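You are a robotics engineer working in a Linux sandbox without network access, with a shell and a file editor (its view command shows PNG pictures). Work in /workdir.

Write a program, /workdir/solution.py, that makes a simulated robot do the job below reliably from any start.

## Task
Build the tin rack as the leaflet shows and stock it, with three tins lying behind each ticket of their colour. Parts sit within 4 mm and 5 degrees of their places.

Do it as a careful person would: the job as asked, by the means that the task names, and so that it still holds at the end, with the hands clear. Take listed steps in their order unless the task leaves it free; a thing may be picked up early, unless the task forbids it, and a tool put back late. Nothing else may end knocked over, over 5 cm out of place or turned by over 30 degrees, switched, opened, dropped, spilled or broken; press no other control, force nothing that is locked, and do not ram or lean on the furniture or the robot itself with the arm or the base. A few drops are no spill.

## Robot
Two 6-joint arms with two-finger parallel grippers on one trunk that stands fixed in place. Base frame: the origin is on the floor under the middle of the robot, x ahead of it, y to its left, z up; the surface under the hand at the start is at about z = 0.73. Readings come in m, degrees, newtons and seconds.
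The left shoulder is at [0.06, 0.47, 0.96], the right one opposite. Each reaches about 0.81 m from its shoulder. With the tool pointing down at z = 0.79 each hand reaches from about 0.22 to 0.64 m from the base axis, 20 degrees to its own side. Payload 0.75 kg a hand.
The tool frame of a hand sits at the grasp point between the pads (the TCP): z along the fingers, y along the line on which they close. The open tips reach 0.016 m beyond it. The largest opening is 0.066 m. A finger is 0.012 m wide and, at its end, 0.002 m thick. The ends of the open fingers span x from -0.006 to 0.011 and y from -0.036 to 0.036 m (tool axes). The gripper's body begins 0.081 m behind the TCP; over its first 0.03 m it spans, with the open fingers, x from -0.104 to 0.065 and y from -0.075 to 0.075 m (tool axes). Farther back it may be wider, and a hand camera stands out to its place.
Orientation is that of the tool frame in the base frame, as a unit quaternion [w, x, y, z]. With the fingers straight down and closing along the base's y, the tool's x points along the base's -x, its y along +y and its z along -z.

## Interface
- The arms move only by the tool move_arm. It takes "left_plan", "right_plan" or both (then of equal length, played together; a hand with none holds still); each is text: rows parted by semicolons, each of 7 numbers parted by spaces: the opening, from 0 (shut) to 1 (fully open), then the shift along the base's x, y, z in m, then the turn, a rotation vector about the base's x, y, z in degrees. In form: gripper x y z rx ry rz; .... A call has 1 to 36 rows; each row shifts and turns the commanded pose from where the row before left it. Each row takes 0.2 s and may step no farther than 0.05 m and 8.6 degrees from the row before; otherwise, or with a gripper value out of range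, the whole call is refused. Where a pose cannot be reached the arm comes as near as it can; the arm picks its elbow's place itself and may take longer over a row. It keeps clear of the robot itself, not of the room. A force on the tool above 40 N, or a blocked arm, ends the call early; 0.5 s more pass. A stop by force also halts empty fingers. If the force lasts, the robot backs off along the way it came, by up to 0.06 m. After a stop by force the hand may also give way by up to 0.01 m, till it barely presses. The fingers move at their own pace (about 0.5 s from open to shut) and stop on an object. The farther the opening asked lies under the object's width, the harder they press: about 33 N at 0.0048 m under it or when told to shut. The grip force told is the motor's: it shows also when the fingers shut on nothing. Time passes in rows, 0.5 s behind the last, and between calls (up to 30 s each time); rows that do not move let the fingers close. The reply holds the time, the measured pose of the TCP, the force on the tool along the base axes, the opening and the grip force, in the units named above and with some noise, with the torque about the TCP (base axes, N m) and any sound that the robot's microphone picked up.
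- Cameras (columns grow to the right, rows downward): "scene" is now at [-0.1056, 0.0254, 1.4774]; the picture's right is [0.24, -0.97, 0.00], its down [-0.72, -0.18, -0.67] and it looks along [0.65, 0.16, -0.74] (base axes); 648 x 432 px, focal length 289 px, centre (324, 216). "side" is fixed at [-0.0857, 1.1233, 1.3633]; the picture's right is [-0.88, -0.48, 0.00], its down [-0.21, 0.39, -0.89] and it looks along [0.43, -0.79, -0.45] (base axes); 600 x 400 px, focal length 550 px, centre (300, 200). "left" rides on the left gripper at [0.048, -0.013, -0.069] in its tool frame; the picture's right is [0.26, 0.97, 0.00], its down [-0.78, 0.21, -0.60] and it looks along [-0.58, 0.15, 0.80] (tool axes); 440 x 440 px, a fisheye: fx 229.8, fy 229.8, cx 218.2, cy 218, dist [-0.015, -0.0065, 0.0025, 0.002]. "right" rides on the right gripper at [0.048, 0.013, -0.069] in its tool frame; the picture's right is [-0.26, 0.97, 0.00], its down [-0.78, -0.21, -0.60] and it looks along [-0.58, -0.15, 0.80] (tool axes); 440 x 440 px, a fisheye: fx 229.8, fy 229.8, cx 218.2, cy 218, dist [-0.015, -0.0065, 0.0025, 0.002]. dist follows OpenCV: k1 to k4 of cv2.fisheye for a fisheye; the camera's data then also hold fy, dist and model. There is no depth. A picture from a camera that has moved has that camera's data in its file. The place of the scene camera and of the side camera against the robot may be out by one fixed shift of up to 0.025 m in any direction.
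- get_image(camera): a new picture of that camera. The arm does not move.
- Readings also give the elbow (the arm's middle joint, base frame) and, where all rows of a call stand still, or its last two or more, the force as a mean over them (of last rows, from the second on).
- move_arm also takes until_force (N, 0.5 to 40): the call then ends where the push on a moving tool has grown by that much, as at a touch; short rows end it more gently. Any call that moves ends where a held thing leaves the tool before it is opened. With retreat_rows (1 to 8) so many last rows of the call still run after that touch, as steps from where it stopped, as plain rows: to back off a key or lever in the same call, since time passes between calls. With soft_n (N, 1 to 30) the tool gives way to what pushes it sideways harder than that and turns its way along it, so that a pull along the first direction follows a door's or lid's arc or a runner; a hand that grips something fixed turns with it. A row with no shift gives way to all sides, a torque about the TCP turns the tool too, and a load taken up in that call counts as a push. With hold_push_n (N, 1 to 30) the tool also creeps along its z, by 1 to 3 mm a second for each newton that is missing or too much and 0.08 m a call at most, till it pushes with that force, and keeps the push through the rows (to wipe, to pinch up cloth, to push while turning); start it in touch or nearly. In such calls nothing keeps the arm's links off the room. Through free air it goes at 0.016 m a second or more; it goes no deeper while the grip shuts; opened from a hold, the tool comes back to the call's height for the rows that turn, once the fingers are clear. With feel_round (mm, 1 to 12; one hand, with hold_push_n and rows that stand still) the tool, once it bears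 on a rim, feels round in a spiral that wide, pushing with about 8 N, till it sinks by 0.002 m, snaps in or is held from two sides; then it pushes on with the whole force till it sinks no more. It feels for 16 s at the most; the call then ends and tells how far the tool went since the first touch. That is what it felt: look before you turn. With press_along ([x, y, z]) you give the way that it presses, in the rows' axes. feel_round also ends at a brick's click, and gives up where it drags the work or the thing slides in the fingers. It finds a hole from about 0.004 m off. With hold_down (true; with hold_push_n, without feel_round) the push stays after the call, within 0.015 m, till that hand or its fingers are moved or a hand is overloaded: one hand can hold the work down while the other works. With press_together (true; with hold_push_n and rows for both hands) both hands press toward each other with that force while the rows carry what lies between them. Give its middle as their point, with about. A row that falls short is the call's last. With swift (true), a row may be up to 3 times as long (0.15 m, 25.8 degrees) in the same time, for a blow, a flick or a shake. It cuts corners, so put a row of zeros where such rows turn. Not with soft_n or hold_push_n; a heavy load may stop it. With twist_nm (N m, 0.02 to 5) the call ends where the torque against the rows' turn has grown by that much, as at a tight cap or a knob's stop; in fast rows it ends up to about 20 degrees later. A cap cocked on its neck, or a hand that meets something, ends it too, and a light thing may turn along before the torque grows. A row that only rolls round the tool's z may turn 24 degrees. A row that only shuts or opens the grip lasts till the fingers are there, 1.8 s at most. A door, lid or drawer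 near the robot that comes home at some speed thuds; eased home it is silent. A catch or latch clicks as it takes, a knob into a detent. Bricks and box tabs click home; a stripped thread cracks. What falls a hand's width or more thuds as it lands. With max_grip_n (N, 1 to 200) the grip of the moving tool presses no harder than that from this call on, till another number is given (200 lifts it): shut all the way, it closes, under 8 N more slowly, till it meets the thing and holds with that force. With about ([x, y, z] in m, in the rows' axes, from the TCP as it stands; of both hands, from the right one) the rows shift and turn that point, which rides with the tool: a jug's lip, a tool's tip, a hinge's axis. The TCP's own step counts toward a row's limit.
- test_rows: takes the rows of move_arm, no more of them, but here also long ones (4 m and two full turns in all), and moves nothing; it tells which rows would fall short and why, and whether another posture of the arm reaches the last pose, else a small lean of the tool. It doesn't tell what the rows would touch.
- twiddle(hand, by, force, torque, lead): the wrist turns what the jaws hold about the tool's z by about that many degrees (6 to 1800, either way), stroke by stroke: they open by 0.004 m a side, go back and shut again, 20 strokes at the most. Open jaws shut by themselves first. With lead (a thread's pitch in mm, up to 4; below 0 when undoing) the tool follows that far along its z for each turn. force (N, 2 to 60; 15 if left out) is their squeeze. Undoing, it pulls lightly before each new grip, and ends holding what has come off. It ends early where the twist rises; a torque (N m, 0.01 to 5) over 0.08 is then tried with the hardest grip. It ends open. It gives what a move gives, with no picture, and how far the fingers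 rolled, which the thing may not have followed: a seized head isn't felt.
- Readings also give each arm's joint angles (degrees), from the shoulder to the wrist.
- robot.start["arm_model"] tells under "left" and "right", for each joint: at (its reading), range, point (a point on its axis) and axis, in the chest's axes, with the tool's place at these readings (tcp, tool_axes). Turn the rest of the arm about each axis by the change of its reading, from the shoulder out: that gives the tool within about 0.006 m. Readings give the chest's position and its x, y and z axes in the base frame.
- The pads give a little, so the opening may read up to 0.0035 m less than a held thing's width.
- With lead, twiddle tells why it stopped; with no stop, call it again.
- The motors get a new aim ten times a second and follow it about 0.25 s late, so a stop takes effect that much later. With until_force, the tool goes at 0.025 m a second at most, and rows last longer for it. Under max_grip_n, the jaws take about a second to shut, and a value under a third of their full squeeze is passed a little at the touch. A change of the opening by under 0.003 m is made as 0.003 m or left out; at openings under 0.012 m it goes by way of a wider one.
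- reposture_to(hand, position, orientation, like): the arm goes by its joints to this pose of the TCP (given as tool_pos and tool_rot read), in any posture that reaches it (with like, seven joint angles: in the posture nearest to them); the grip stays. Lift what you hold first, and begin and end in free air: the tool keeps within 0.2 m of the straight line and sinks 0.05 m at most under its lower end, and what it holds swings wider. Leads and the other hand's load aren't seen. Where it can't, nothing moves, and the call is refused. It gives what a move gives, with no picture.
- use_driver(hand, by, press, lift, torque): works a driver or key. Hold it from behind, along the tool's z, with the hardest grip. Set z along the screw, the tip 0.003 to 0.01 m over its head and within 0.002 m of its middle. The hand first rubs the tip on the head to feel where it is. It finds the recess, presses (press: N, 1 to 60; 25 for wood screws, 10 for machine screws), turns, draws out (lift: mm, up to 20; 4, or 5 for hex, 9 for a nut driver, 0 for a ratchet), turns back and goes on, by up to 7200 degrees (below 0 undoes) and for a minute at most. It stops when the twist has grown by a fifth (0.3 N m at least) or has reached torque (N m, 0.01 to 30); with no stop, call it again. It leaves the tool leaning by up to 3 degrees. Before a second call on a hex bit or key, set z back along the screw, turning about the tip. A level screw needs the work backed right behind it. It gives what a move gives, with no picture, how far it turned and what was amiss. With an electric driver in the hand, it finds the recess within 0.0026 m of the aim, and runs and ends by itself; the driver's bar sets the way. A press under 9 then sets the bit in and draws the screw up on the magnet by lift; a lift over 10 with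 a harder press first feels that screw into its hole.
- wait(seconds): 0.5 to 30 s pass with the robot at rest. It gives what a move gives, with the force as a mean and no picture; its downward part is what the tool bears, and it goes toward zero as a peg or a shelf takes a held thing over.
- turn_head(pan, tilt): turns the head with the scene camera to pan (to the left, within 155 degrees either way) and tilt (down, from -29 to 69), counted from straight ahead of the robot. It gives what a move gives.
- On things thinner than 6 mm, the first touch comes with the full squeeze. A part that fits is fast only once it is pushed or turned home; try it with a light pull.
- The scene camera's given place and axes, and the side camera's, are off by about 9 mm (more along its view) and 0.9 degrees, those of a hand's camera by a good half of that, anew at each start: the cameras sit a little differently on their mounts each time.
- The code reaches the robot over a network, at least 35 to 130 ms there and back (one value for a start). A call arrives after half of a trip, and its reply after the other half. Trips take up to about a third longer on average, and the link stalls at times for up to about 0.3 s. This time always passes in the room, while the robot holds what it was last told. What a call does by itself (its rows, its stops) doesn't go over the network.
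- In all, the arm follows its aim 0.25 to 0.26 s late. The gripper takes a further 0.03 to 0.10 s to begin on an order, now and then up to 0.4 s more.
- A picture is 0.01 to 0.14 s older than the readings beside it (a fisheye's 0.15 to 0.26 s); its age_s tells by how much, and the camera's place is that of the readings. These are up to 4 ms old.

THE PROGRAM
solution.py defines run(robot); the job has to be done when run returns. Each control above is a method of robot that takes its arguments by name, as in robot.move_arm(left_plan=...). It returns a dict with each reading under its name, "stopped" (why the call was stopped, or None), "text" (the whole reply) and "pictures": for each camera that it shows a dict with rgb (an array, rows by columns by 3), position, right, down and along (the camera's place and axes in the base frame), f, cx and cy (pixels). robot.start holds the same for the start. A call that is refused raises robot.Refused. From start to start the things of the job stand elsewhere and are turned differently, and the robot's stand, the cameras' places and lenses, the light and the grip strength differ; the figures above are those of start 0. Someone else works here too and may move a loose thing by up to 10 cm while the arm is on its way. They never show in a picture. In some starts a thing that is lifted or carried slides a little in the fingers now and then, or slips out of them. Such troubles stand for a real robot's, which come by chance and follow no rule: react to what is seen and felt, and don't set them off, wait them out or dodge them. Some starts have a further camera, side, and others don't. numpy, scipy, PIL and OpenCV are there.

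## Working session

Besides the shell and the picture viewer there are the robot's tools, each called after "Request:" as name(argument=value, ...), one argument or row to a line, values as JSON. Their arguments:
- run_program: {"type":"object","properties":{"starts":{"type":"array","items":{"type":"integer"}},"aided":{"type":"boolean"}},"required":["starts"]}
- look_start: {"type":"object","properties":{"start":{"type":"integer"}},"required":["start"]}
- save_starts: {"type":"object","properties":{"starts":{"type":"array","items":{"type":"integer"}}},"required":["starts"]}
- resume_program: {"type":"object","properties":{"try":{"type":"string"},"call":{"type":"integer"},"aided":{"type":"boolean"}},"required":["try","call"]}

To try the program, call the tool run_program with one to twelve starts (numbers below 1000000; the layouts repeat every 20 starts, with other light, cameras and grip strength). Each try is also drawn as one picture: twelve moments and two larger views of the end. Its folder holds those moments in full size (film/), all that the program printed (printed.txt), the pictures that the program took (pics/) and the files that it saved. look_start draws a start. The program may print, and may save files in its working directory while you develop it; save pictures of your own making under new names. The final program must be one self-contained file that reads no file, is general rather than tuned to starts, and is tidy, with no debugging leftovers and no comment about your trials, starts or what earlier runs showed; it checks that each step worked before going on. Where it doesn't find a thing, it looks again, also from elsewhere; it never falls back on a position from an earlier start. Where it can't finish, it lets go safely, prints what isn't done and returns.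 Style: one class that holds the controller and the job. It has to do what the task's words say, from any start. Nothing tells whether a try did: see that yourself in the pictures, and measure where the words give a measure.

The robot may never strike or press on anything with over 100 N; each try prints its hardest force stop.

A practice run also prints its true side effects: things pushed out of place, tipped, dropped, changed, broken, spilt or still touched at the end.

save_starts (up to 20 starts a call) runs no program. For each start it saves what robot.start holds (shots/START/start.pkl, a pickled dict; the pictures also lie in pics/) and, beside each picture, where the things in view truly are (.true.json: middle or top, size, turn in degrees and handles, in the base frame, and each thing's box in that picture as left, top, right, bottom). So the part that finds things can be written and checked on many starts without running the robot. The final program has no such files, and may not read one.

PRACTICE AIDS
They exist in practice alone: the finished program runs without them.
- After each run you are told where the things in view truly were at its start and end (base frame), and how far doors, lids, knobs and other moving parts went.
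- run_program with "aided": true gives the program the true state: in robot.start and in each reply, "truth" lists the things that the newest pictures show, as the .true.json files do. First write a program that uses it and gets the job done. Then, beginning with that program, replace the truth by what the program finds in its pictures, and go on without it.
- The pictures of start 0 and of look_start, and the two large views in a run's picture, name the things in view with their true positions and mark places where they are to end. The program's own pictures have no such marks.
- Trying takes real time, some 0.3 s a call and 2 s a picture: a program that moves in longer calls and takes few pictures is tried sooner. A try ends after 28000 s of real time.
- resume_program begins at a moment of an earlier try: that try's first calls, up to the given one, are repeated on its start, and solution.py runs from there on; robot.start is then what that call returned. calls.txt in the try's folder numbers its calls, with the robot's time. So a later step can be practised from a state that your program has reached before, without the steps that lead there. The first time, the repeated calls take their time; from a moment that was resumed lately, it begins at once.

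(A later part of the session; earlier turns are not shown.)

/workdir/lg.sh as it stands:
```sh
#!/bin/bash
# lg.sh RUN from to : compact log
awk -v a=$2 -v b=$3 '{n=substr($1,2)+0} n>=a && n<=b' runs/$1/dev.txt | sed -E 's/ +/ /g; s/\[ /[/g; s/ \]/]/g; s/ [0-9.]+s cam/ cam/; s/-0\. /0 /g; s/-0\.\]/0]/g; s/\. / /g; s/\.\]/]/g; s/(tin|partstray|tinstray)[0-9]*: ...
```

Request:
run_program(
  starts=[0,3,4,6,10,27,22,35,36,11,12,13],
)

```text
start 0: the program ran to its end; ended at 1058 s after 527 calls; force stops 0; side effects: none; picture: runs/011_start0/film.png
truly, at the start (base frame, m): tin rack base middle [0.511, 0.097, 0.738], turned -92.0 degrees; ramp middle [0.36, 0.417, 0.763], turned 180.0 degrees; tomato ticket middle [0.438, 0.277, 0.752], turned 0.0 degrees; small tomato puree tin middle [0.437, -0.211, 0.761], turned -92.0 degrees; small tomato puree tin middle [0.356, -0.118, 0.761], turned -92.0 degrees; small tomato puree tin middle [0.518, -0.304, 0.761], turned -92.0 degrees; ramp middle [0.438, 0.417, 0.763], turned 180.0 degrees; peas ticket middle [0.516, 0.277, 0.752], turned 0.0 degrees; small garden pea tin middle [0.35, -0.298, 0.761], turned -92.0 degrees; small garden pea tin middle [0.524, -0.124, 0.761], turned -92.0 degrees; small garden pea tin middle [0.44, -0.121, 0.761], turned -92.0 degrees; ramp middle [0.516, 0.417, 0.763], turned 180.0 degrees; milk ticket middle [0.36, 0.277, 0.752], turned 0.0 degrees; small milk tin middle [0.521, -0.214, 0.761], turned -92.0 degrees; small milk tin middle [0.434, -0.301, 0.761], turned -92.0 degrees; small milk tin middle [0.353, -0.208, 0.761], turned -92.0 degrees
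truly, at the end (base frame, m): tin rack base middle [0.511, 0.097, 0.738], turned -92.0 degrees; ramp middle [0.516, 0.179, 0.763], turned -92.0 degrees; tomato ticket middle [0.415, 0.182, 0.796], turned -92.0 degrees; small tomato puree tin middle [0.501, 0.179, 0.793], turned -92.0 degrees; small tomato puree tin middle [0.448, 0.183, 0.784], turned -92.0 degrees; small tomato puree tin middle [0.554, 0.177, 0.803], turned -92.0 degrees; ramp middle [0.51, 0.016, 0.763], turned -92.0 degrees; peas ticket middle [0.412, 0.102, 0.796], turned -92.0 degrees; small garden pea tin middle [0.444, 0.099, 0.784], turned -92.0 degrees; small garden pea tin middle [0.55, 0.097, 0.803], turned -92.0 degrees; small garden pea tin middle [0.497, 0.098, 0.793], turned -92.0 degrees; ramp middle [0.513, 0.098, 0.763], turned -92.0 degrees; milk ticket middle [0.408, 0.02, 0.796], turned -93.0 degrees; small milk tin middle [0.494, 0.015, 0.793], turned -92.0 degrees; small milk tin middle [0.441, 0.018, 0.784], turned -92.0 degrees; small milk tin middle [0.547, 0.015, 0.803], turned -92.0 degrees
all done
cpu 140 pics 189 search tin 14@310

start 3: the program ran to its end; ended at 942 s after 487 calls; force stops 0; side effects: none; picture: runs/011_start3/film.png
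truly, at the start (base frame, m): tin rack base middle [0.482, 0.048, 0.738], turned -92.0 degrees; ramp middle [0.31, 0.367, 0.763], turned 180.0 degrees; tomato ticket middle [0.388, 0.227, 0.752], turned 0.0 degrees; small tomato puree tin middle [0.385, -0.261, 0.761], turned -90.0 degrees; small tomato puree tin middle [0.302, -0.171, 0.761], turned -90.0 degrees; small tomato puree tin middle [0.468, -0.352, 0.761], turned -90.0 degrees; ramp middle [0.388, 0.367, 0.763], turned 180.0 degrees; peas ticket middle [0.466, 0.227, 0.752], turned 0.0 degrees; small garden pea tin middle [0.3, -0.351, 0.761], turned -90.0 degrees; small garden pea tin middle [0.47, -0.172, 0.761], turned -90.0 degrees; small garden pea tin middle [0.386, -0.171, 0.761], turned -90.0 degrees; ramp middle [0.466, 0.367, 0.763], turned 180.0 degrees; milk ticket middle [0.31, 0.227, 0.752], turned 0.0 degrees; small milk tin middle [0.469, -0.262, 0.761], turned -90.0 degrees; small milk tin middle [0.384, -0.351, 0.761], turned -90.0 degrees; small milk tin middle [0.301, -0.261, 0.761], turned -90.0 degrees
truly, at the end (base frame, m): tin rack base middle [0.482, 0.048, 0.738], turned -92.0 degrees; ramp middle [0.482, -0.032, 0.763], turned -92.0 degrees; tomato ticket middle [0.384, 0.134, 0.796], turned -92.0 degrees; small tomato puree tin middle [0.471, 0.128, 0.793], turned -92.0 degrees; small tomato puree tin middle [0.418, 0.133, 0.784], turned -92.0 degrees; small tomato puree tin middle [0.524, 0.127, 0.803], turned -92.0 degrees; ramp middle [0.486, 0.13, 0.763], turned -92.0 degrees; peas ticket middle [0.381, 0.052, 0.796], turned -92.0 degrees; small garden pea tin middle [0.468, 0.048, 0.793], turned -92.0 degrees; small garden pea tin middle [0.521, 0.045, 0.803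], turned -92.0 degrees; small garden pea tin middle [0.415, 0.049, 0.784], turned -92.0 degrees; ramp middle [0.484, 0.049, 0.763], turned -92.0 degrees; milk ticket middle [0.38, -0.029, 0.796], turned -92.0 degrees; small milk tin middle [0.466, -0.031, 0.793], turned -92.0 degrees; small milk tin middle [0.413, -0.032, 0.784], turned -92.0 degrees; small milk tin middle [0.519, -0.036, 0.803], turned -92.0 degrees
all done
cpu 151 pics 176 slip ramp 3@29 search ramp 3@34

start 4: the program ran to its end; ended at 1214 s after 526 calls; force stops 0; side effects: none; picture: runs/011_start4/film.png
truly, at the start (base frame, m): tin rack base middle [0.501, 0.048, 0.738], turned -92.0 degrees; ramp middle [0.36, 0.367, 0.763], turned 180.0 degrees; tomato ticket middle [0.438, 0.227, 0.752], turned 0.0 degrees; small tomato puree tin middle [0.426, -0.253, 0.761], turned -91.0 degrees; small tomato puree tin middle [0.343, -0.162, 0.761], turned -91.0 degrees; small tomato puree tin middle [0.509, -0.344, 0.761], turned -91.0 degrees; ramp middle [0.438, 0.367, 0.763], turned 180.0 degrees; peas ticket middle [0.516, 0.227, 0.752], turned 0.0 degrees; small garden pea tin middle [0.341, -0.342, 0.761], turned -91.0 degrees; small garden pea tin middle [0.511, -0.164, 0.761], turned -91.0 degrees; small garden pea tin middle [0.427, -0.163, 0.761], turned -91.0 degrees; ramp middle [0.516, 0.367, 0.763], turned 180.0 degrees; milk ticket middle [0.36, 0.227, 0.752], turned 0.0 degrees; small milk tin middle [0.51, -0.254, 0.761], turned -91.0 degrees; small milk tin middle [0.425, -0.343, 0.761], turned -91.0 degrees; small milk tin middle [0.342, -0.252, 0.761], turned -91.0 degrees
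truly, at the end (base frame, m): tin rack base middle [0.501, 0.048, 0.738], turned -92.0 degrees; ramp middle [0.5, -0.032, 0.763], turned -92.0 degrees; tomato ticket middle [0.404, 0.133, 0.796], turned -92.0 degrees; small tomato puree tin middle [0.49, 0.128, 0.793], turned -92.0 degrees; small tomato puree tin middle [0.437, 0.132, 0.784], turned -92.0 degrees; small tomato puree tin middle [0.543, 0.128, 0.803], turned -92.0 degrees; ramp middle [0.506, 0.129, 0.763], turned -92.0 degrees; peas ticket middle [0.402, 0.051, 0.796], turned -92.0 degrees; small garden pea tin middle [0.488, 0.048, 0.793], turned -92.0 degrees; small garden pea tin middle [0.541, 0.045, 0.803], turned -92.0 degrees; small garden pea tin middle [0.435, 0.051, 0.784], turned -92.0 degrees; ramp middle [0.503, 0.048, 0.763], turned -92.0 degrees; milk ticket middle [0.399, -0.028, 0.796], turned -92.0 degrees; small milk tin middle [0.485, -0.033, 0.793], turned -92.0 degrees; small milk tin middle [0.432, -0.033, 0.784], turned -92.0 degrees; small milk tin middle [0.341, -0.252, 0.761], turned -91.0 degrees
gave up: the tin is not to be found
Not done: 1 x blue tin
cpu 290 pics 200 search header 21@175 slip tin 19@384 search tin 19@389 search tin 13@521 FAILED

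start 6: the program ran to its end; ended at 878 s after 461 calls; force stops 0; side effects: none; picture: runs/011_start6/film.png
truly, at the start (base frame, m): tin rack base middle [0.466, -0.054, 0.738], turned -92.0 degrees; ramp middle [0.31, 0.267, 0.763], turned 180.0 degrees; tomato ticket middle [0.388, 0.127, 0.752], turned 0.0 degrees; small tomato puree tin middle [0.39, -0.367, 0.761], turned -91.0 degrees; small tomato puree tin middle [0.308, -0.275, 0.761], turned -91.0 degrees; small tomato puree tin middle [0.472, -0.459, 0.761], turned -91.0 degrees; ramp middle [0.388, 0.267, 0.763], turned 180.0 degrees; peas ticket middle [0.466, 0.127, 0.752], turned 0.0 degrees; small garden pea tin middle [0.304, -0.455, 0.761], turned -91.0 degrees; small garden pea tin middle [0.476, -0.279, 0.761], turned -91.0 degrees; small garden pea tin middle [0.392, -0.277, 0.761], turned -91.0 degrees; ramp middle [0.466, 0.267, 0.763], turned 180.0 degrees; milk ticket middle [0.31, 0.127, 0.752], turned 0.0 degrees; small milk tin middle [0.474, -0.369, 0.761], turned -91.0 degrees; small milk tin middle [0.388, -0.457, 0.761], turned -91.0 degrees; small milk tin middle [0.306, -0.365, 0.761], turned -91.0 degrees
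truly, at the end (base frame, m): tin rack base middle [0.466, -0.055, 0.738], turned -92.0 degrees; ramp middle [0.468, -0.055, 0.763], turned -92.0 degrees; tomato ticket middle [0.369, 0.03, 0.796], turned -92.0 degrees; small tomato puree tin middle [0.402, 0.029, 0.784], turned -92.0 degrees; small tomato puree tin middle [0.507, 0.022, 0.803], turned -92.0 degrees; small tomato puree tin middle [0.455, 0.026, 0.793], turned -92.0 degrees; ramp middle [0.465, -0.135, 0.763], turned -92.0 degrees; peas ticket middle [0.367, -0.052, 0.796], turned -92.0 degrees; small garden pea tin middle [0.505, -0.058, 0.803], turned -92.0 degrees; small garden pea tin middle [0.452, -0.054, 0.793], turned -92.0 degrees; small garden pea tin middle [0.399, -0.053, 0.784], turned -92.0 degrees; ramp middle [0.47, 0.027, 0.763], turned -92.0 degrees; milk ticket middle [0.364, -0.132, 0.796], turned -92.0 degrees; small milk tin middle [0.45, -0.134, 0.793], turned -92.0 degrees; small milk tin middle [0.397, -0.134, 0.784], turned -92.0 degrees; small milk tin middle [0.503, -0.137, 0.803], turned -92.0 degrees
all done
cpu 116 pics 170

start 10: the program ran to its end; ended at 881 s after 382 calls; force stops 0; side effects: none; picture: runs/011_start10/film.png
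truly, at the start (base frame, m): tin rack base middle [0.448, 0.032, 0.738], turned -96.0 degrees; ramp middle [0.31, 0.367, 0.763], turned 180.0 degrees; tomato ticket middle [0.388, 0.227, 0.752], turned 0.0 degrees; small tomato puree tin middle [0.377, -0.277, 0.761], turned -90.0 degrees; small tomato puree tin middle [0.293, -0.187, 0.761], turned -90.0 degrees; small tomato puree tin middle [0.461, -0.367, 0.761], turned -90.0 degrees; ramp middle [0.388, 0.367, 0.763], turned 180.0 degrees; peas ticket middle [0.466, 0.227, 0.752], turned 0.0 degrees; small garden pea tin middle [0.293, -0.367, 0.761], turned -90.0 degrees; small garden pea tin middle [0.461, -0.187, 0.761], turned -90.0 degrees; small garden pea tin middle [0.377, -0.187, 0.761], turned -90.0 degrees; ramp middle [0.466, 0.367, 0.763], turned 180.0 degrees; milk ticket middle [0.31, 0.227, 0.752], turned 0.0 degrees; small milk tin middle [0.461, -0.277, 0.761], turned -90.0 degrees; small milk tin middle [0.377, -0.367, 0.761], turned -90.0 degrees; small milk tin middle [0.293, -0.277, 0.761], turned -90.0 degrees
truly, at the end (base frame, m): tin rack base middle [0.447, 0.032, 0.738], turned -96.0 degrees; ramp middle [0.441, -0.048, 0.763], turned -96.0 degrees; tomato ticket middle [0.356, 0.123, 0.796], turned -96.0 degrees; small tomato puree tin middle [0.408, -0.227, 0.764], turned -90.0 degrees; small tomato puree tin middle [0.293, -0.186, 0.761], turned -90.0 degrees; small tomato puree tin middle [0.39, 0.119, 0.784], turned -96.0 degrees; ramp middle [0.458, 0.113, 0.763], turned -96.0 degrees; peas ticket middle [0.348, 0.042, 0.796], turned -96.0 degrees; small garden pea tin middle [0.293, -0.366, 0.761], turned -90.0 degrees; small garden pea tin middle [0.462, -0.186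, 0.761], turned -90.0 degrees; small garden pea tin middle [0.382, 0.04, 0.784], turned -96.0 degrees; ramp middle [0.45, 0.032, 0.763], turned -96.0 degrees; milk ticket middle [0.341, -0.039, 0.796], turned -96.0 degrees; small milk tin middle [0.462, -0.277, 0.761], turned -90.0 degrees; small milk tin middle [0.377, -0.367, 0.761], turned -90.0 degrees; small milk tin middle [0.373, -0.042, 0.784], turned -96.0 degrees
gave up: the tin is not to be found
Not done: 1 x red tin
Not done: 1 x green tin
Not done: 1 x blue tin
Not done: 1 x red tin
Not done: 1 x green tin
Not done: 1 x blue tin
cpu 197 pics 150 slip tin 16@315 search tin 16@377 FAILED

start 27: the program ran to its end; ended at 333 s after 150 calls; force stops 0; side effects: tr panel1 is still touched; picture: runs/011_start27/film.png
truly, at the start (base frame, m): tin rack base middle [0.56, -0.002, 0.738], turned -91.0 degrees; ramp middle [0.41, 0.317, 0.763], turned 180.0 degrees; tomato ticket middle [0.488, 0.177, 0.752], turned 0.0 degrees; small tomato puree tin middle [0.49, -0.312, 0.761], turned -91.0 degrees; small tomato puree tin middle [0.407, -0.22, 0.761], turned -91.0 degrees; small tomato puree tin middle [0.572, -0.403, 0.761], turned -91.0 degrees; ramp middle [0.488, 0.317, 0.763], turned 180.0 degrees; peas ticket middle [0.566, 0.177, 0.752], turned 0.0 degrees; small garden pea tin middle [0.404, -0.4, 0.761], turned -91.0 degrees; small garden pea tin middle [0.575, -0.223, 0.761], turned -91.0 degrees; small garden pea tin middle [0.491, -0.222, 0.761], turned -91.0 degrees; ramp middle [0.566, 0.317, 0.763], turned 180.0 degrees; milk ticket middle [0.41, 0.177, 0.752], turned 0.0 degrees; small milk tin middle [0.574, -0.313, 0.761], turned -91.0 degrees; small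 milk tin middle [0.488, -0.402, 0.761], turned -91.0 degrees; small milk tin middle [0.406, -0.31, 0.761], turned -91.0 degrees
truly, at the end (base frame, m): tin rack base middle [0.529, -0.002, 0.738], turned -94.0 degrees; ramp middle [0.527, -0.083, 0.763], turned -94.0 degrees; tomato ticket middle [0.5, 0.177, 0.752], turned -1.0 degrees; small tomato puree tin middle [0.49, -0.312, 0.761], turned -91.0 degrees; small tomato puree tin middle [0.407, -0.22, 0.761], turned -91.0 degrees; small tomato puree tin middle [0.572, -0.403, 0.761], turned -91.0 degrees; ramp middle [0.532, -0.002, 0.763], turned -94.0 degrees; peas ticket middle [0.578, 0.176, 0.752], turned -1.0 degrees; small garden pea tin middle [0.404, -0.4, 0.761], turned -91.0 degrees; small garden pea tin middle [0.575, -0.223, 0.761], turned -91.0 degrees; small garden pea tin middle [0.491, -0.222, 0.761], turned -91.0 degrees; ramp middle [0.537, 0.079, 0.763], turned -94.0 degrees; milk ticket middle [0.422, 0.178, 0.752], turned -1.0 degrees; small milk tin middle [0.574, -0.313, 0.761], turned -91.0 degrees; small milk tin middle [0.488, -0.402, 0.761], turned -91.0 degrees; small milk tin middle [0.406, -0.31, 0.761], turned -91.0 degrees
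gave up: the divider would not go into its place
Not done: 3 x divider
Not done: 1 x header
Not done: 1 x blue ticket
Not done: 1 x green ticket
Not done: 1 x red ticket
Not done: 1 x red tin
Not done: 1 x green tin
Not done: 1 x blue tin
Not done: 1 x red tin
Not done: 1 x green tin
Not done: 1 x blue tin
Not done: 1 x red tin
Not done: 1 x green tin
Not done: 1 x blue tin
cpu 47 pics 56

start 22: the program ran to its end; ended at 1073 s after 527 calls; force stops 0; side effects: none; picture: runs/011_start22/film.png
truly, at the start (base frame, m): tin rack base middle [0.544, 0.149, 0.738], turned -90.0 degrees; ramp middle [0.36, 0.467, 0.763], turned 180.0 degrees; tomato ticket middle [0.438, 0.327, 0.752], turned 0.0 degrees; small tomato puree tin middle [0.438, -0.16, 0.761], turned -92.0 degrees; small tomato puree tin middle [0.358, -0.067, 0.761], turned -92.0 degrees; small tomato puree tin middle [0.519, -0.254, 0.761], turned -92.0 degrees; ramp middle [0.438, 0.467, 0.763], turned 180.0 degrees; peas ticket middle [0.516, 0.327, 0.752], turned 0.0 degrees; small garden pea tin middle [0.351, -0.247, 0.761], turned -92.0 degrees; small garden pea tin middle [0.526, -0.074, 0.761], turned -92.0 degrees; small garden pea tin middle [0.442, -0.071, 0.761], turned -92.0 degrees; ramp middle [0.516, 0.467, 0.763], turned 180.0 degrees; milk ticket middle [0.36, 0.327, 0.752], turned 0.0 degrees; small milk tin middle [0.522, -0.164, 0.761], turned -92.0 degrees; small milk tin middle [0.435, -0.25, 0.761], turned -92.0 degrees; small milk tin middle [0.354, -0.157, 0.761], turned -92.0 degrees
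truly, at the end (base frame, m): tin rack base middle [0.51, 0.15, 0.738], turned -86.0 degrees; ramp middle [0.506, 0.231, 0.763], turned -86.0 degrees; tomato ticket middle [0.405, 0.225, 0.796], turned -86.0 degrees; small tomato puree tin middle [0.491, 0.23, 0.793], turned -86.0 degrees; small tomato puree tin middle [0.438, 0.227, 0.784], turned -86.0 degrees; small tomato puree tin middle [0.544, 0.234, 0.803], turned -86.0 degrees; ramp middle [0.512, 0.15, 0.763], turned -86.0 degrees; peas ticket middle [0.411, 0.144, 0.796], turned -86.0 degrees; small garden pea tin middle [0.496, 0.15, 0.793], turned -86.0 degrees; small garden pea tin middle [0.549, 0.154, 0.803], turned -86.0 degrees; small garden pea tin middle [0.444, 0.146, 0.784], turned -86.0 degrees; ramp middle [0.518, 0.07, 0.763], turned -86.0 degrees; milk ticket middle [0.417, 0.063, 0.796], turned -86.0 degrees; small milk tin middle [0.555, 0.075, 0.803], turned -86.0 degrees; small milk tin middle [0.503, 0.068, 0.793], turned -86.0 degrees; small milk tin middle [0.45, 0.064, 0.784], turned -86.0 degrees
all done
cpu 123 pics 184

start 35: the program ran to its end; ended at 4596 s after 550 calls; force stops 0; side effects: none; picture: runs/011_start35/film.png
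truly, at the start (base frame, m): tin rack base middle [0.526, 0.031, 0.738], turned -91.0 degrees; ramp middle [0.36, 0.367, 0.763], turned 180.0 degrees; tomato ticket middle [0.438, 0.227, 0.752], turned 0.0 degrees; small tomato puree tin middle [0.429, -0.27, 0.761], turned -92.0 degrees; small tomato puree tin middle [0.349, -0.177, 0.761], turned -92.0 degrees; small tomato puree tin middle [0.509, -0.364, 0.761], turned -92.0 degrees; ramp middle [0.438, 0.367, 0.763], turned 180.0 degrees; peas ticket middle [0.516, 0.227, 0.752], turned 0.0 degrees; small garden pea tin middle [0.342, -0.357, 0.761], turned -92.0 degrees; small garden pea tin middle [0.517, -0.184, 0.761], turned -92.0 degrees; small garden pea tin middle [0.433, -0.181, 0.761], turned -92.0 degrees; ramp middle [0.516, 0.367, 0.763], turned 180.0 degrees; milk ticket middle [0.36, 0.227, 0.752], turned 0.0 degrees; small milk tin middle [0.513, -0.274, 0.761], turned -92.0 degrees; small milk tin middle [0.426, -0.36, 0.761], turned -92.0 degrees; small milk tin middle [0.345, -0.267, 0.761], turned -92.0 degrees
truly, at the end (base frame, m): tin rack base middle [0.511, 0.036, 0.738], turned -94.0 degrees; ramp middle [0.514, 0.036, 0.763], turned -94.0 degrees; tomato ticket middle [0.336, 0.199, 0.752], turned 3.0 degrees; small tomato puree tin middle [0.429, -0.27, 0.761], turned -92.0 degrees; small tomato puree tin middle [0.349, -0.177, 0.761], turned -92.0 degrees; small tomato puree tin middle [0.509, -0.364, 0.761], turned -92.0 degrees; ramp middle [0.508, -0.045, 0.763], turned -94.0 degrees; peas ticket middle [0.413, 0.202, 0.752], turned 3.0 degrees; small garden pea tin middle [0.342, -0.357, 0.761], turned -92.0 degrees; small garden pea tin middle [0.517, -0.184, 0.761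], turned -92.0 degrees; small garden pea tin middle [0.433, -0.181, 0.761], turned -92.0 degrees; ramp middle [0.52, 0.116, 0.763], turned -94.0 degrees; milk ticket middle [0.258, 0.195, 0.752], turned 3.0 degrees; small milk tin middle [0.513, -0.274, 0.761], turned -92.0 degrees; small milk tin middle [0.426, -0.36, 0.761], turned -92.0 degrees; small milk tin middle [0.345, -0.267, 0.761], turned -92.0 degrees
gave up: no ticket is left for an empty place
Not done: 1 x blue ticket
Not done: 1 x green ticket
Not done: 1 x red ticket
Not done: 1 x red tin
Not done: 1 x green tin
Not done: 1 x blue tin
Not done: 1 x red tin
Not done: 1 x green tin
Not done: 1 x blue tin
Not done: 1 x red tin
Not done: 1 x green tin
Not done: 1 x blue tin
cpu 3540 pics 238 search ramp 4@57 search divider 9@86 search divider 10@166 FAILED search divider 8@213 search divider 10@237 search parts tray@312 search divider 10@342 search divider 10@439 search divider 9@473

start 36: the program ran to its end; ended at 1275 s after 577 calls; force stops 0; side effects: none; picture: runs/011_start36/film.png
truly, at the start (base frame, m): tin rack base middle [0.537, 0.101, 0.738], turned -90.0 degrees; ramp middle [0.36, 0.417, 0.763], turned 180.0 degrees; tomato ticket middle [0.438, 0.277, 0.752], turned 0.0 degrees; small tomato puree tin middle [0.444, -0.215, 0.761], turned -90.0 degrees; small tomato puree tin middle [0.36, -0.125, 0.761], turned -90.0 degrees; small tomato puree tin middle [0.528, -0.305, 0.761], turned -90.0 degrees; ramp middle [0.438, 0.417, 0.763], turned 180.0 degrees; peas ticket middle [0.516, 0.277, 0.752], turned 0.0 degrees; small garden pea tin middle [0.36, -0.305, 0.761], turned -90.0 degrees; small garden pea tin middle [0.528, -0.125, 0.761], turned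 -90.0 degrees; small garden pea tin middle [0.444, -0.125, 0.761], turned -90.0 degrees; ramp middle [0.516, 0.417, 0.763], turned 180.0 degrees; milk ticket middle [0.36, 0.277, 0.752], turned 0.0 degrees; small milk tin middle [0.528, -0.215, 0.761], turned -90.0 degrees; small milk tin middle [0.444, -0.305, 0.761], turned -90.0 degrees; small milk tin middle [0.36, -0.215, 0.761], turned -90.0 degrees
truly, at the end (base frame, m): tin rack base middle [0.505, 0.097, 0.738], turned -86.0 degrees; ramp middle [0.501, 0.178, 0.763], turned -86.0 degrees; tomato ticket middle [0.399, 0.171, 0.796], turned -86.0 degrees; small tomato puree tin middle [0.485, 0.178, 0.793], turned -86.0 degrees; small tomato puree tin middle [0.432, 0.173, 0.784], turned -86.0 degrees; small tomato puree tin middle [0.538, 0.181, 0.803], turned -86.0 degrees; ramp middle [0.512, 0.016, 0.763], turned -86.0 degrees; peas ticket middle [0.405, 0.09, 0.796], turned -87.0 degrees; small garden pea tin middle [0.439, 0.09, 0.784], turned -86.0 degrees; small garden pea tin middle [0.544, 0.102, 0.803], turned -86.0 degrees; small garden pea tin middle [0.491, 0.097, 0.793], turned -86.0 degrees; ramp middle [0.507, 0.097, 0.763], turned -86.0 degrees; milk ticket middle [0.411, 0.01, 0.796], turned -87.0 degrees; small milk tin middle [0.55, 0.015, 0.803], turned -86.0 degrees; small milk tin middle [0.444, 0.012, 0.784], turned -86.0 degrees; small milk tin middle [0.497, 0.014, 0.793], turned -86.0 degrees
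gave up: no hand can bring the ticket to its place
Not done: 1 x green ticket
cpu 211 pics 215 search tin 19@522 search ticket 7@573

start 11: the program ran to its end; ended at 1070 s after 524 calls; force stops 0; side effects: none; picture: runs/011_start11/film.png
truly, at the start (base frame, m): tin rack base middle [0.512, 0.143, 0.738], turned -90.0 degrees; ramp middle [0.36, 0.467, 0.763], turned 180.0 degrees; tomato ticket middle [0.438, 0.327, 0.752], turned 0.0 degrees; small tomato puree tin middle [0.427, -0.172, 0.761], turned -92.0 degrees; small tomato puree tin middle [0.347, -0.079, 0.761], turned -92.0 degrees; small tomato puree tin middle [0.508, -0.265, 0.761], turned -92.0 degrees; ramp middle [0.438, 0.467, 0.763], turned 180.0 degrees; peas ticket middle [0.516, 0.327, 0.752], turned 0.0 degrees; small garden pea tin middle [0.34, -0.259, 0.761], turned -92.0 degrees; small garden pea tin middle [0.514, -0.085, 0.761], turned -92.0 degrees; small garden pea tin middle [0.431, -0.082, 0.761], turned -92.0 degrees; ramp middle [0.516, 0.467, 0.763], turned 180.0 degrees; milk ticket middle [0.36, 0.327, 0.752], turned 0.0 degrees; small milk tin middle [0.511, -0.175, 0.761], turned -92.0 degrees; small milk tin middle [0.424, -0.262, 0.761], turned -92.0 degrees; small milk tin middle [0.343, -0.169, 0.761], turned -92.0 degrees
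truly, at the end (base frame, m): tin rack base middle [0.512, 0.143, 0.738], turned -90.0 degrees; ramp middle [0.514, 0.143, 0.763], turned -90.0 degrees; tomato ticket middle [0.412, 0.224, 0.796], turned -90.0 degrees; small tomato puree tin middle [0.498, 0.224, 0.793], turned -90.0 degrees; small tomato puree tin middle [0.445, 0.224, 0.784], turned -90.0 degrees; small tomato puree tin middle [0.551, 0.224, 0.803], turned -90.0 degrees; ramp middle [0.514, 0.224, 0.763], turned -90.0 degrees; peas ticket middle [0.413, 0.143, 0.796], turned -90.0 degrees; small garden pea tin middle [0.498, 0.142, 0.793], turned -90.0 degrees; small garden pea tin middle [0.551, 0.143, 0.803], turned -90.0 degrees; small garden pea tin middle [0.445, 0.144, 0.784], turned -90.0 degrees; ramp middle [0.515, 0.062, 0.763], turned -90.0 degrees; milk ticket middle [0.413, 0.062, 0.796], turned -90.0 degrees; small milk tin middle [0.552, 0.063, 0.803], turned -90.0 degrees; small milk tin middle [0.446, 0.061, 0.784], turned -90.0 degrees; small milk tin middle [0.499, 0.064, 0.793], turned -90.0 degrees
all done
cpu 141 pics 189 search ticket 5@206 search tin 19@485

start 12: the program ran to its end; ended at 985 s after 498 calls; force stops 0; side effects: none; picture: runs/011_start12/film.png
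truly, at the start (base frame, m): tin rack base middle [0.514, 0.147, 0.738], turned -88.0 degrees; ramp middle [0.36, 0.467, 0.763], turned 180.0 degrees; tomato ticket middle [0.438, 0.327, 0.752], turned 0.0 degrees; small tomato puree tin middle [0.435, -0.167, 0.761], turned -87.0 degrees; small tomato puree tin middle [0.347, -0.081, 0.761], turned -87.0 degrees; small tomato puree tin middle [0.524, -0.253, 0.761], turned -87.0 degrees; ramp middle [0.438, 0.467, 0.763], turned 180.0 degrees; peas ticket middle [0.516, 0.327, 0.752], turned 0.0 degrees; small garden pea tin middle [0.356, -0.261, 0.761], turned -87.0 degrees; small garden pea tin middle [0.515, -0.073, 0.761], turned -87.0 degrees; small garden pea tin middle [0.431, -0.077, 0.761], turned -87.0 degrees; ramp middle [0.516, 0.467, 0.763], turned 180.0 degrees; milk ticket middle [0.36, 0.327, 0.752], turned 0.0 degrees; small milk tin middle [0.519, -0.163, 0.761], turned -87.0 degrees; small milk tin middle [0.44, -0.257, 0.761], turned -87.0 degrees; small milk tin middle [0.352, -0.171, 0.761], turned -87.0 degrees
truly, at the end (base frame, m): tin rack base middle [0.514, 0.147, 0.738], turned -88.0 degrees; ramp middle [0.513, 0.229, 0.763], turned -88.0 degrees; tomato ticket middle [0.412, 0.226, 0.796], turned -88.0 degrees; small tomato puree tin middle [0.498, 0.227, 0.793], turned -88.0 degrees; small tomato puree tin middle [0.445, 0.227, 0.784], turned -88.0 degrees; small tomato puree tin middle [0.551, 0.229, 0.803], turned -88.0 degrees; ramp middle [0.516, 0.148, 0.763], turned -89.0 degrees; peas ticket middle [0.414, 0.145, 0.796], turned -88.0 degrees; small garden pea tin middle [0.5, 0.147, 0.793], turned -89.0 degrees; small garden pea tin middle [0.553, 0.149, 0.803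], turned -89.0 degrees; small garden pea tin middle [0.447, 0.145, 0.784], turned -89.0 degrees; ramp middle [0.518, 0.066, 0.763], turned -89.0 degrees; milk ticket middle [0.416, 0.063, 0.796], turned -89.0 degrees; small milk tin middle [0.556, 0.07, 0.803], turned -89.0 degrees; small milk tin middle [0.45, 0.062, 0.784], turned -89.0 degrees; small milk tin middle [0.503, 0.066, 0.793], turned -89.0 degrees
all done
cpu 111 pics 176

start 13: the program ran to its end; ended at 1582 s after 668 calls; force stops 0; side effects: none; picture: runs/011_start13/film.png
truly, at the start (base frame, m): tin rack base middle [0.477, 0.014, 0.738], turned -92.0 degrees; ramp middle [0.31, 0.367, 0.763], turned 180.0 degrees; tomato ticket middle [0.388, 0.227, 0.752], turned 0.0 degrees; small tomato puree tin middle [0.387, -0.295, 0.761], turned -91.0 degrees; small tomato puree tin middle [0.305, -0.203, 0.761], turned -91.0 degrees; small tomato puree tin middle [0.469, -0.387, 0.761], turned -91.0 degrees; ramp middle [0.388, 0.367, 0.763], turned 180.0 degrees; peas ticket middle [0.466, 0.227, 0.752], turned 0.0 degrees; small garden pea tin middle [0.301, -0.383, 0.761], turned -91.0 degrees; small garden pea tin middle [0.473, -0.207, 0.761], turned -91.0 degrees; small garden pea tin middle [0.389, -0.205, 0.761], turned -91.0 degrees; ramp middle [0.466, 0.367, 0.763], turned 180.0 degrees; milk ticket middle [0.31, 0.227, 0.752], turned 0.0 degrees; small milk tin middle [0.471, -0.297, 0.761], turned -91.0 degrees; small milk tin middle [0.385, -0.385, 0.761], turned -91.0 degrees; small milk tin middle [0.303, -0.293, 0.761], turned -91.0 degrees
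truly, at the end (base frame, m): tin rack base middle [0.477, 0.015, 0.738], turned -92.0 degrees; ramp middle [0.482, 0.095, 0.763], turned -92.0 degrees; tomato ticket middle [0.381, 0.1, 0.796], turned -92.0 degrees; small tomato puree tin middle [0.467, 0.095, 0.793], turned -92.0 degrees; small tomato puree tin middle [0.52, 0.094, 0.803], turned -92.0 degrees; small tomato puree tin middle [0.414, 0.096, 0.784], turned -92.0 degrees; ramp middle [0.476, -0.066, 0.763], turned -92.0 degrees; peas ticket middle [0.377, 0.018, 0.796], turned -92.0 degrees; small garden pea tin middle [0.301, -0.383, 0.761], turned -91.0 degrees; small garden pea tin middle [0.464, 0.015, 0.794], turned -92.0 degrees; small garden pea tin middle [0.41, 0.018, 0.784], turned -92.0 degrees; ramp middle [0.479, 0.014, 0.763], turned -92.0 degrees; milk ticket middle [0.375, -0.063, 0.796], turned -92.0 degrees; small milk tin middle [0.461, -0.064, 0.793], turned -92.0 degrees; small milk tin middle [0.407, -0.063, 0.784], turned -92.0 degrees; small milk tin middle [0.303, -0.293, 0.761], turned -91.0 degrees
gave up: the tin is not to be found
Not done: 1 x green tin
Not done: 1 x blue tin
cpu 1261 pics 196 search ticket 5@236 search tin 12@420 search tin 14@664 FAILED
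```

```bash
cd /workdir && grep -E "STAND|MARK|TAKE|MISSED|took|DONE|FOUND|LOST|GAVE|TEXT|FAILED" runs/011_start27/dev.txt | sed -E 's/ +/ /g' | cut -c1-200 | head -70; ./lg.sh 011_start27 28 46
```

```text
[23 53] STAND [565.9 -5.2 729.9][-0. 0. -2.1] -> [-38. -8. 0.][-0. 0. -4.] 0s
[39 88] MARK bring ramp 2 to y=-81
[39 88] TAKE left ramp 2 u25.5 y0.0 z30.6 p-30.0f roll 0
[43 97] took gap 49.5 force 26 u26.0 y-0.0 z30.9 p-29.8f
[48 108] TAKE right ramp 2 u-13.5 y0.0 z23.6 p30.0f roll 0
[52 118] took gap 49.6 force 26 u-15.8 y0.0 z22.3 p29.9f
[73 156] DONE ramp 2 [ 0.3 -0.3 0.8][-0.1 0.2 -0.2] 68s
[73 156] MARK bring ramp 3 to y=0
[73 156] TAKE left ramp 3 u-13.5 y0.0 z23.6 p30.0f roll 0
[77 168] took gap 49.6 force 26 u-13.3 y-0.0 z23.2 p29.9f
[97 211] DONE ramp 3 [ 0.1 -0.2 0.7][0.2 0.2 0.1] 55s
[97 211] MARK bring ramp 4 to y=81
[97 211] TAKE left ramp 4 u12.5 y0.0 z28.3 p15.0f roll 5
[102 226] took gap 50.3 force 26 u13.1 y-0.0 z29.5 p15.0f
[118 258] DONE ramp 4 [-0.2 0.2 0.4][0.1 0. 0.1] 47s
[118 258] MARK bring divider 8 to y=-40
[118 258] TAKE left divider 8 u-25.0 y0.0 z54.8 p45.0f roll 0
[123 273] took gap 5.1 force 26 u-25.6 y0.0 z50.2 p44.9f
[140 308] DONE divider 8 [-0.4 -0.4 -0.4][ 0.3 0. -0.1] 49s
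[140 308] MARK bring divider 9 to y=121
[140 308] TAKE left divider 9 u-5.0 y0.0 z47.7 p30.0 roll 5
[144 317] took gap 5.3 force 26 u-4.7 y0.0 z50.2 p30.2
[145 319] l touch [672 298 838] err [ 0.7 -0.7 -11.1] [ 0.2 0.5 -0. ] F [ 5.9 0.1 -4.4] gap 5.1 FAILED 
[147 325] NOT DONE divider 9 [118.3 189.1 35.8][ 3.1 -3.5 -87.9] 17s
[147 325] GAVE UP the divider would not go into its place
[150 325] MARK end
[28 63] l touch [419 9 753] err [7.1 5.6 -0.2] [-0.1 -0.2 1] F [12.3 -8.8 -6.2] gap 16.7 
[30 66] l move [410 12 807] err [-0.2 1.3 -0.2] [0 0 0.2] F [8.6 -9.4 -3] gap 35.5 
[31 71] l move [473 76 878] err [2 -0.1 1.6] [-0.1 -0.1 0] F [3.8 -3.5 -2.2] gap 65.6 
[32 71] look left cam [-0.4 0 -0.5][0.1 -0.2 0] base:470/0.90 base[1.7 -2.4 0][0 0 0.4] 
[33 74] l move [435 4 877] err [1 -1.2 0.2] [0.1 0 0] F [-1.8 4.2 1] gap 65.6 
[34 74] look left cam [-0.5 0.1 -1.4][0.1 -0.2 0.1] base:486/0.94 base[0.2 -0.2 0][0 0 -0.1] 
[35 79] l move [360 521 1021] err [-0.5 0.8 -0.1] [0 -0.2 0.1] F [6 1.1 2.5] gap 65.6 
[36 84] r move [474 -84 878] err [1.4 2.6 0.5] [0.3 -0.2 0.1] F [-3 -2.6 1.3] gap 66.0 
[37 84] look right cam [0.6 0.2 0.5][0.2 0.1 0] base:492/0.94 base[0.1 0 0][0 0 0] 
[38 88] r move [436 -19 877] err [0.5 0.1 -0.1] [0 0.1 -0.1] F [-3.9 -6.5 -0.2] gap 66.0 
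[39 88] look right cam [0.1 0.6 0.6][0 0.1 0] base:489/0.91 
[39 88] MARK bring ramp 2 to y=-81
[39 88] TAKE left ramp 2 u25.5 y0.0 z30.6 p-30.0f roll 0
[40 93] l move [416 273 827] err [-1.2 0.8 0.2] [-0.1 -0.1 -0.1] F [-6.6 5.2 1.5] gap 61.5 
[41 93] look left cam [0.7 -0.2 -0.2][-0.1 -0.3 0.2] ramp2:166/0.95 ramp 2[0 0.3 -0.1][0 0 -0.1] 
[42 96] l move [418 284 776] err [0.3 -0.7 0.4] [-0.3 0 0] F [0.1 -2.3 2.5] gap 61.5 
[43 97] took gap 49.5 force 26 u26.0 y-0.0 z30.9 p-29.8f
[44 98] l touch [418 286 804] err [0 1.3 -1.1] [0.2 0 0.1] F [2.8 -1 -6.2] gap 49.5 
[45 98] look left cam [-0.2 0.1 0.2][0 -0.1 0] ramp2:113/0.87 ramp 2[0 0 -0.1][0 -0.1 0] 
[46 104] r move [359 -520 1020] err [-0.6 0.6 0] [0 -0.3 0.1] F [6.5 -0.3 1.2] gap 66.0 
```

View /workdir/runs/011_start27/film.png

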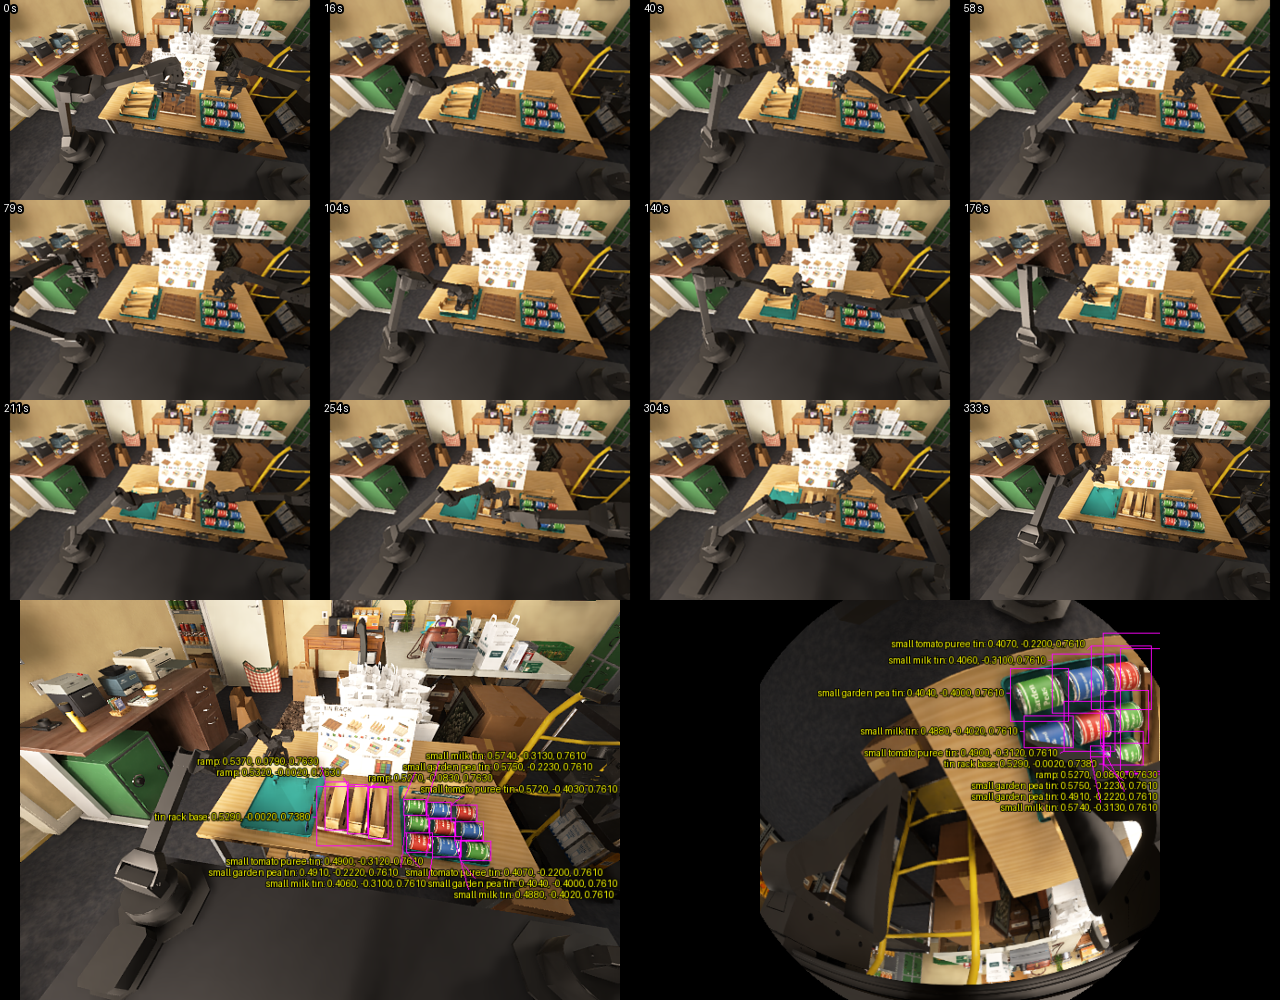

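```bash
cd /workdir && ./lg.sh 011_start27 118 150; cat runs/011_start27/calls.txt | sed -n '140,152p' | cut -c1-400
```

```text
[118 258] look left cam [-0.1 -0.8 0.3][0 -0.1 0] base:185/0.92 ramp4:151/0.95 ramp 4[0.6 0.3 -0.8][-0.4 0.2 0.1] off [-0.2 0.2 0.4][0.1 0 0.1]
[118 258] DONE ramp 4 [-0.2 0.2 0.4][0.1 0 0.1] 47s
[118 258] MARK bring divider 8 to y=-40
[118 258] TAKE left divider 8 u-25.0 y0.0 z54.8 p45.0f roll 0
[120 270] l move [637 344 852] err [0.1 -0.4 1] [0 0 -0.1] F [2 0.2 1.1] gap 21.6 
[121 270] look left cam [-1.7 -1.4 1.9][-0.1 -0.2 -0.2] base:95/0.95 divider8:71/0.85 base[0.2 0 0][0 0 0] 
[122 272] l move [634 327 799] err [-1.6 0.7 -4.1] [0 0.8 0] F [-11 0.3 3.2] gap 21.6 
[123 273] took gap 5.1 force 26 u-25.6 y0.0 z50.2 p44.9f
[124 275] l touch [635 328 841] err [0.1 0.4 -2.4] [0.1 0.4 0.2] F [-0.3 -0.1 -4.4] gap 5.1 
[125 275] look left cam [-0.4 -0.3 0.7][0 0 -0.1] base:85/0.95 divider8:94/0.84 divider 8[-0.2 0.4 -0.5][0.4 0.1 -0.1] 
[125 275] PLACE left divider 8 u-25.6 y-0.1 z50.7 p45.0f
[126 280] r move [358 -521 1020] err [-0.7 -0.7 0.4] [-0.1 -0.3 -0.1] F [7.3 -0.5 1.9] gap 65.6 
[128 292] l move [493 -47 840] err [-2.5 -2.7 -0.4] [-0.3 0 -0.2] F [1 -2.5 2.2] gap 5.1 off [-3.4 -2 37.9][-0.4 0.1 -0.1]
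[129 292] look left cam [0 -1.4 -1.6][0.3 -0.2 0.2] base:139/0.89 divider8:92/0.90 divider 8[0 0 -0.4][-0.1 0.3 0.1] off [-2.6 -2.5 35.9][-0.2 0.3 0.2]
[130 298] r move [572 -123 892] err [1.5 -0.3 -1.1] [0 0.3 -0.1] F [-16.1 -7 -0.8] gap 65.6 
[131 299] l move [495 -46 821] err [-0.7 0.1 -0.4] [0 -0.2 0.2] F [0.7 -2 2.9] gap 5.1 off [-0.6 0 19.8][-0.1 -0.2 0.1]
[132 299] look right cam [0.7 -0.8 -0.8][0 0 -0.2] base:160/0.75 divider8:96/0.92 divider 8[0.3 0.1 -0.5][0.1 -0.2 0] off [-0.3 0.4 19.2][0 -0.4 0]
[133 299] look left cam [0 0 -0.4][0.1 0 0] base:115/0.88 divider8:91/0.91 divider 8[0 -0.1 0.4][-0.1 0 0] off [-0.3 0.6 19.1][0 -0.4 0.1]
[134 302] l touch [494 -46 806] err [0 -1.7 1] [-0.2 -0.2 -0.2] F [-1.8 4.5 2.5] gap 5.1 off [-1.8 0.2 4][0.3 0.3 -0.1]
[135 304] l touch [495 -46 802] err [0.7 -2.6 6.2] [-0.5 -0.5 -0.1] F [-3.6 5.5 4.4] gap 5.1 off [-0.9 -0.8 -0.5][0 0 0]
[136 305] l touch [495 -46 802] err [0 0.1 0] [0 0.1 0.1] F [-1.8 4.2 0] gap 5.1 
[138 308] l move [477 -45 850] err [-0.3 0 0.1] [0.1 0 -0.2] F [8.4 -13.3 -3.6] gap 15.1 
[139 308] look right cam [0.1 0 -0.3][0 0 0] base:152/0.86 divider8:117/0.92 divider 8[0.5 0.7 0][0.2 -0.2 -0.5] off [-0.4 -0.1 -0.5][0.2 -0.2 -0.5]
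[140 308] look left cam [-0.2 -0.5 -0.1][0.1 -0.1 0] base:147/0.83 divider8:65/0.88 divider 8[0 -0.3 0.1][0.1 0.2 0.4] off [-0.4 -0.4 -0.4][0.3 0 -0.1]
[140 308] DONE divider 8 [-0.4 -0.4 -0.4][0.3 0 -0.1] 49s
[140 308] MARK bring divider 9 to y=121
[140 308] TAKE left divider 9 u-5.0 y0.0 z47.7 p30.0 roll 5
[141 314] l move [669 313 856] err [1.3 0.4 1.9] [-0.2 0.1 0.2] F [-16.8 -0.7 -0.5] gap 22.1 
[142 314] look left cam [-2 0.2 0.3][-0.1 0.1 -0.4] divider9:91/0.95 divider 9[0 0.1 0][-0.1 0 -0.1] base[0.3 0 0][0 0 -0.1] 
[143 316] l move [674 299 806] err [2.9 -0.1 4] [0 -1 -0.1] F [1 0 1.7] gap 22.1 
[144 317] took gap 5.3 force 26 u-4.7 y0.0 z50.2 p30.2
[145 319] l touch [672 298 838] err [0.7 -0.7 -11.1] [0.2 0.5 0] F [5.9 0.1 -4.4] gap 5.1 FAILED 
[146 319] look left cam [-0.3 0.2 0.8][0 -0.1 -0.1] base:28/0.71 divider9:67/0.97 divider 9[1.7 -0.9 -1.3][-0.8 -0.6 -0.3] base[2.8 -4 0][0 0 1.5] 
[146 319] PLACE left divider 9 u-5.8 y0.1 z51.6 p29.6
[147 325] r move [360 -522 1020] err [-0.5 -1.9 0] [-0.2 -0.1 0.1] F [5.8 -0.2 1.8] gap 65.6 
[147 325] PLACE left divider 9 u-5.8 y0.1 z51.6 p29.6
[147 325] PLACE left divider 9 u-5.8 y0.1 z51.6 p29.6
[147 325] PLACE left divider 9 u-5.8 y0.1 z51.6 p29.6
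[147 325] PLACE left divider 9 u-5.8 y0.1 z51.6 p29.6
[147 325] PLACE left divider 9 u-5.8 y0.1 z51.6 p29.6
[147 325] PLACE left divider 9 u-5.8 y0.1 z51.6 p29.6
[147 325] PLACE left divider 9 u-5.8 y0.1 z51.6 p29.6
[147 325] PLACE left divider 9 u-5.8 y0.1 z51.6 p29.6
[147 325] PLACE left divider 9 u-5.8 y0.1 z51.6 p29.6
[147 325] PLACE left divider 9 u-5.8 y0.1 z51.6 p29.6
[147 325] PLACE left divider 9 u-5.8 y0.1 z51.6 p29.6
[147 325] PLACE left divider 9 u-5.8 y0.1 z51.6 p29.6
[147 325] PLACE left divider 9 u-5.8 y0.1 z51.6 p29.6
[147 325] PLACE left divider 9 u-5.8 y0.1 z51.6 p29.6
[147 325] NOT DONE divider 9 [118.3 189.1 35.8][3.1 -3.5 -87.9] 17s
[147 325] GAVE UP the divider would not go into its place
[148 325] look left cam [-0.1 0 0.2][0.1 0 0] base:32/0.94 divider10:46/0.11 base[0.1 -0.2 0][0 0 -0.3] 
[149 325] look right cam [-1.1 0.5 -0.9][-0.2 0.4 0.4] 
[150 325] look scene cam [-0.5 -3 -0.7][0.1 -0.1 0.1] base:60/0.85 base[-2.2 3.3 0][0 0 -0.8] 
[150 325] MARK end
140 308.2 s get_image
141 313.8 s move_arm
142 313.9 s get_image
143 316.1 s move_arm
144 317.1 s move_arm
145 318.8 s move_arm
146 318.9 s get_image
147 324.6 s move_arm
148 332.8 s get_image
149 333.1 s get_image
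150 333.4 s get_image
```

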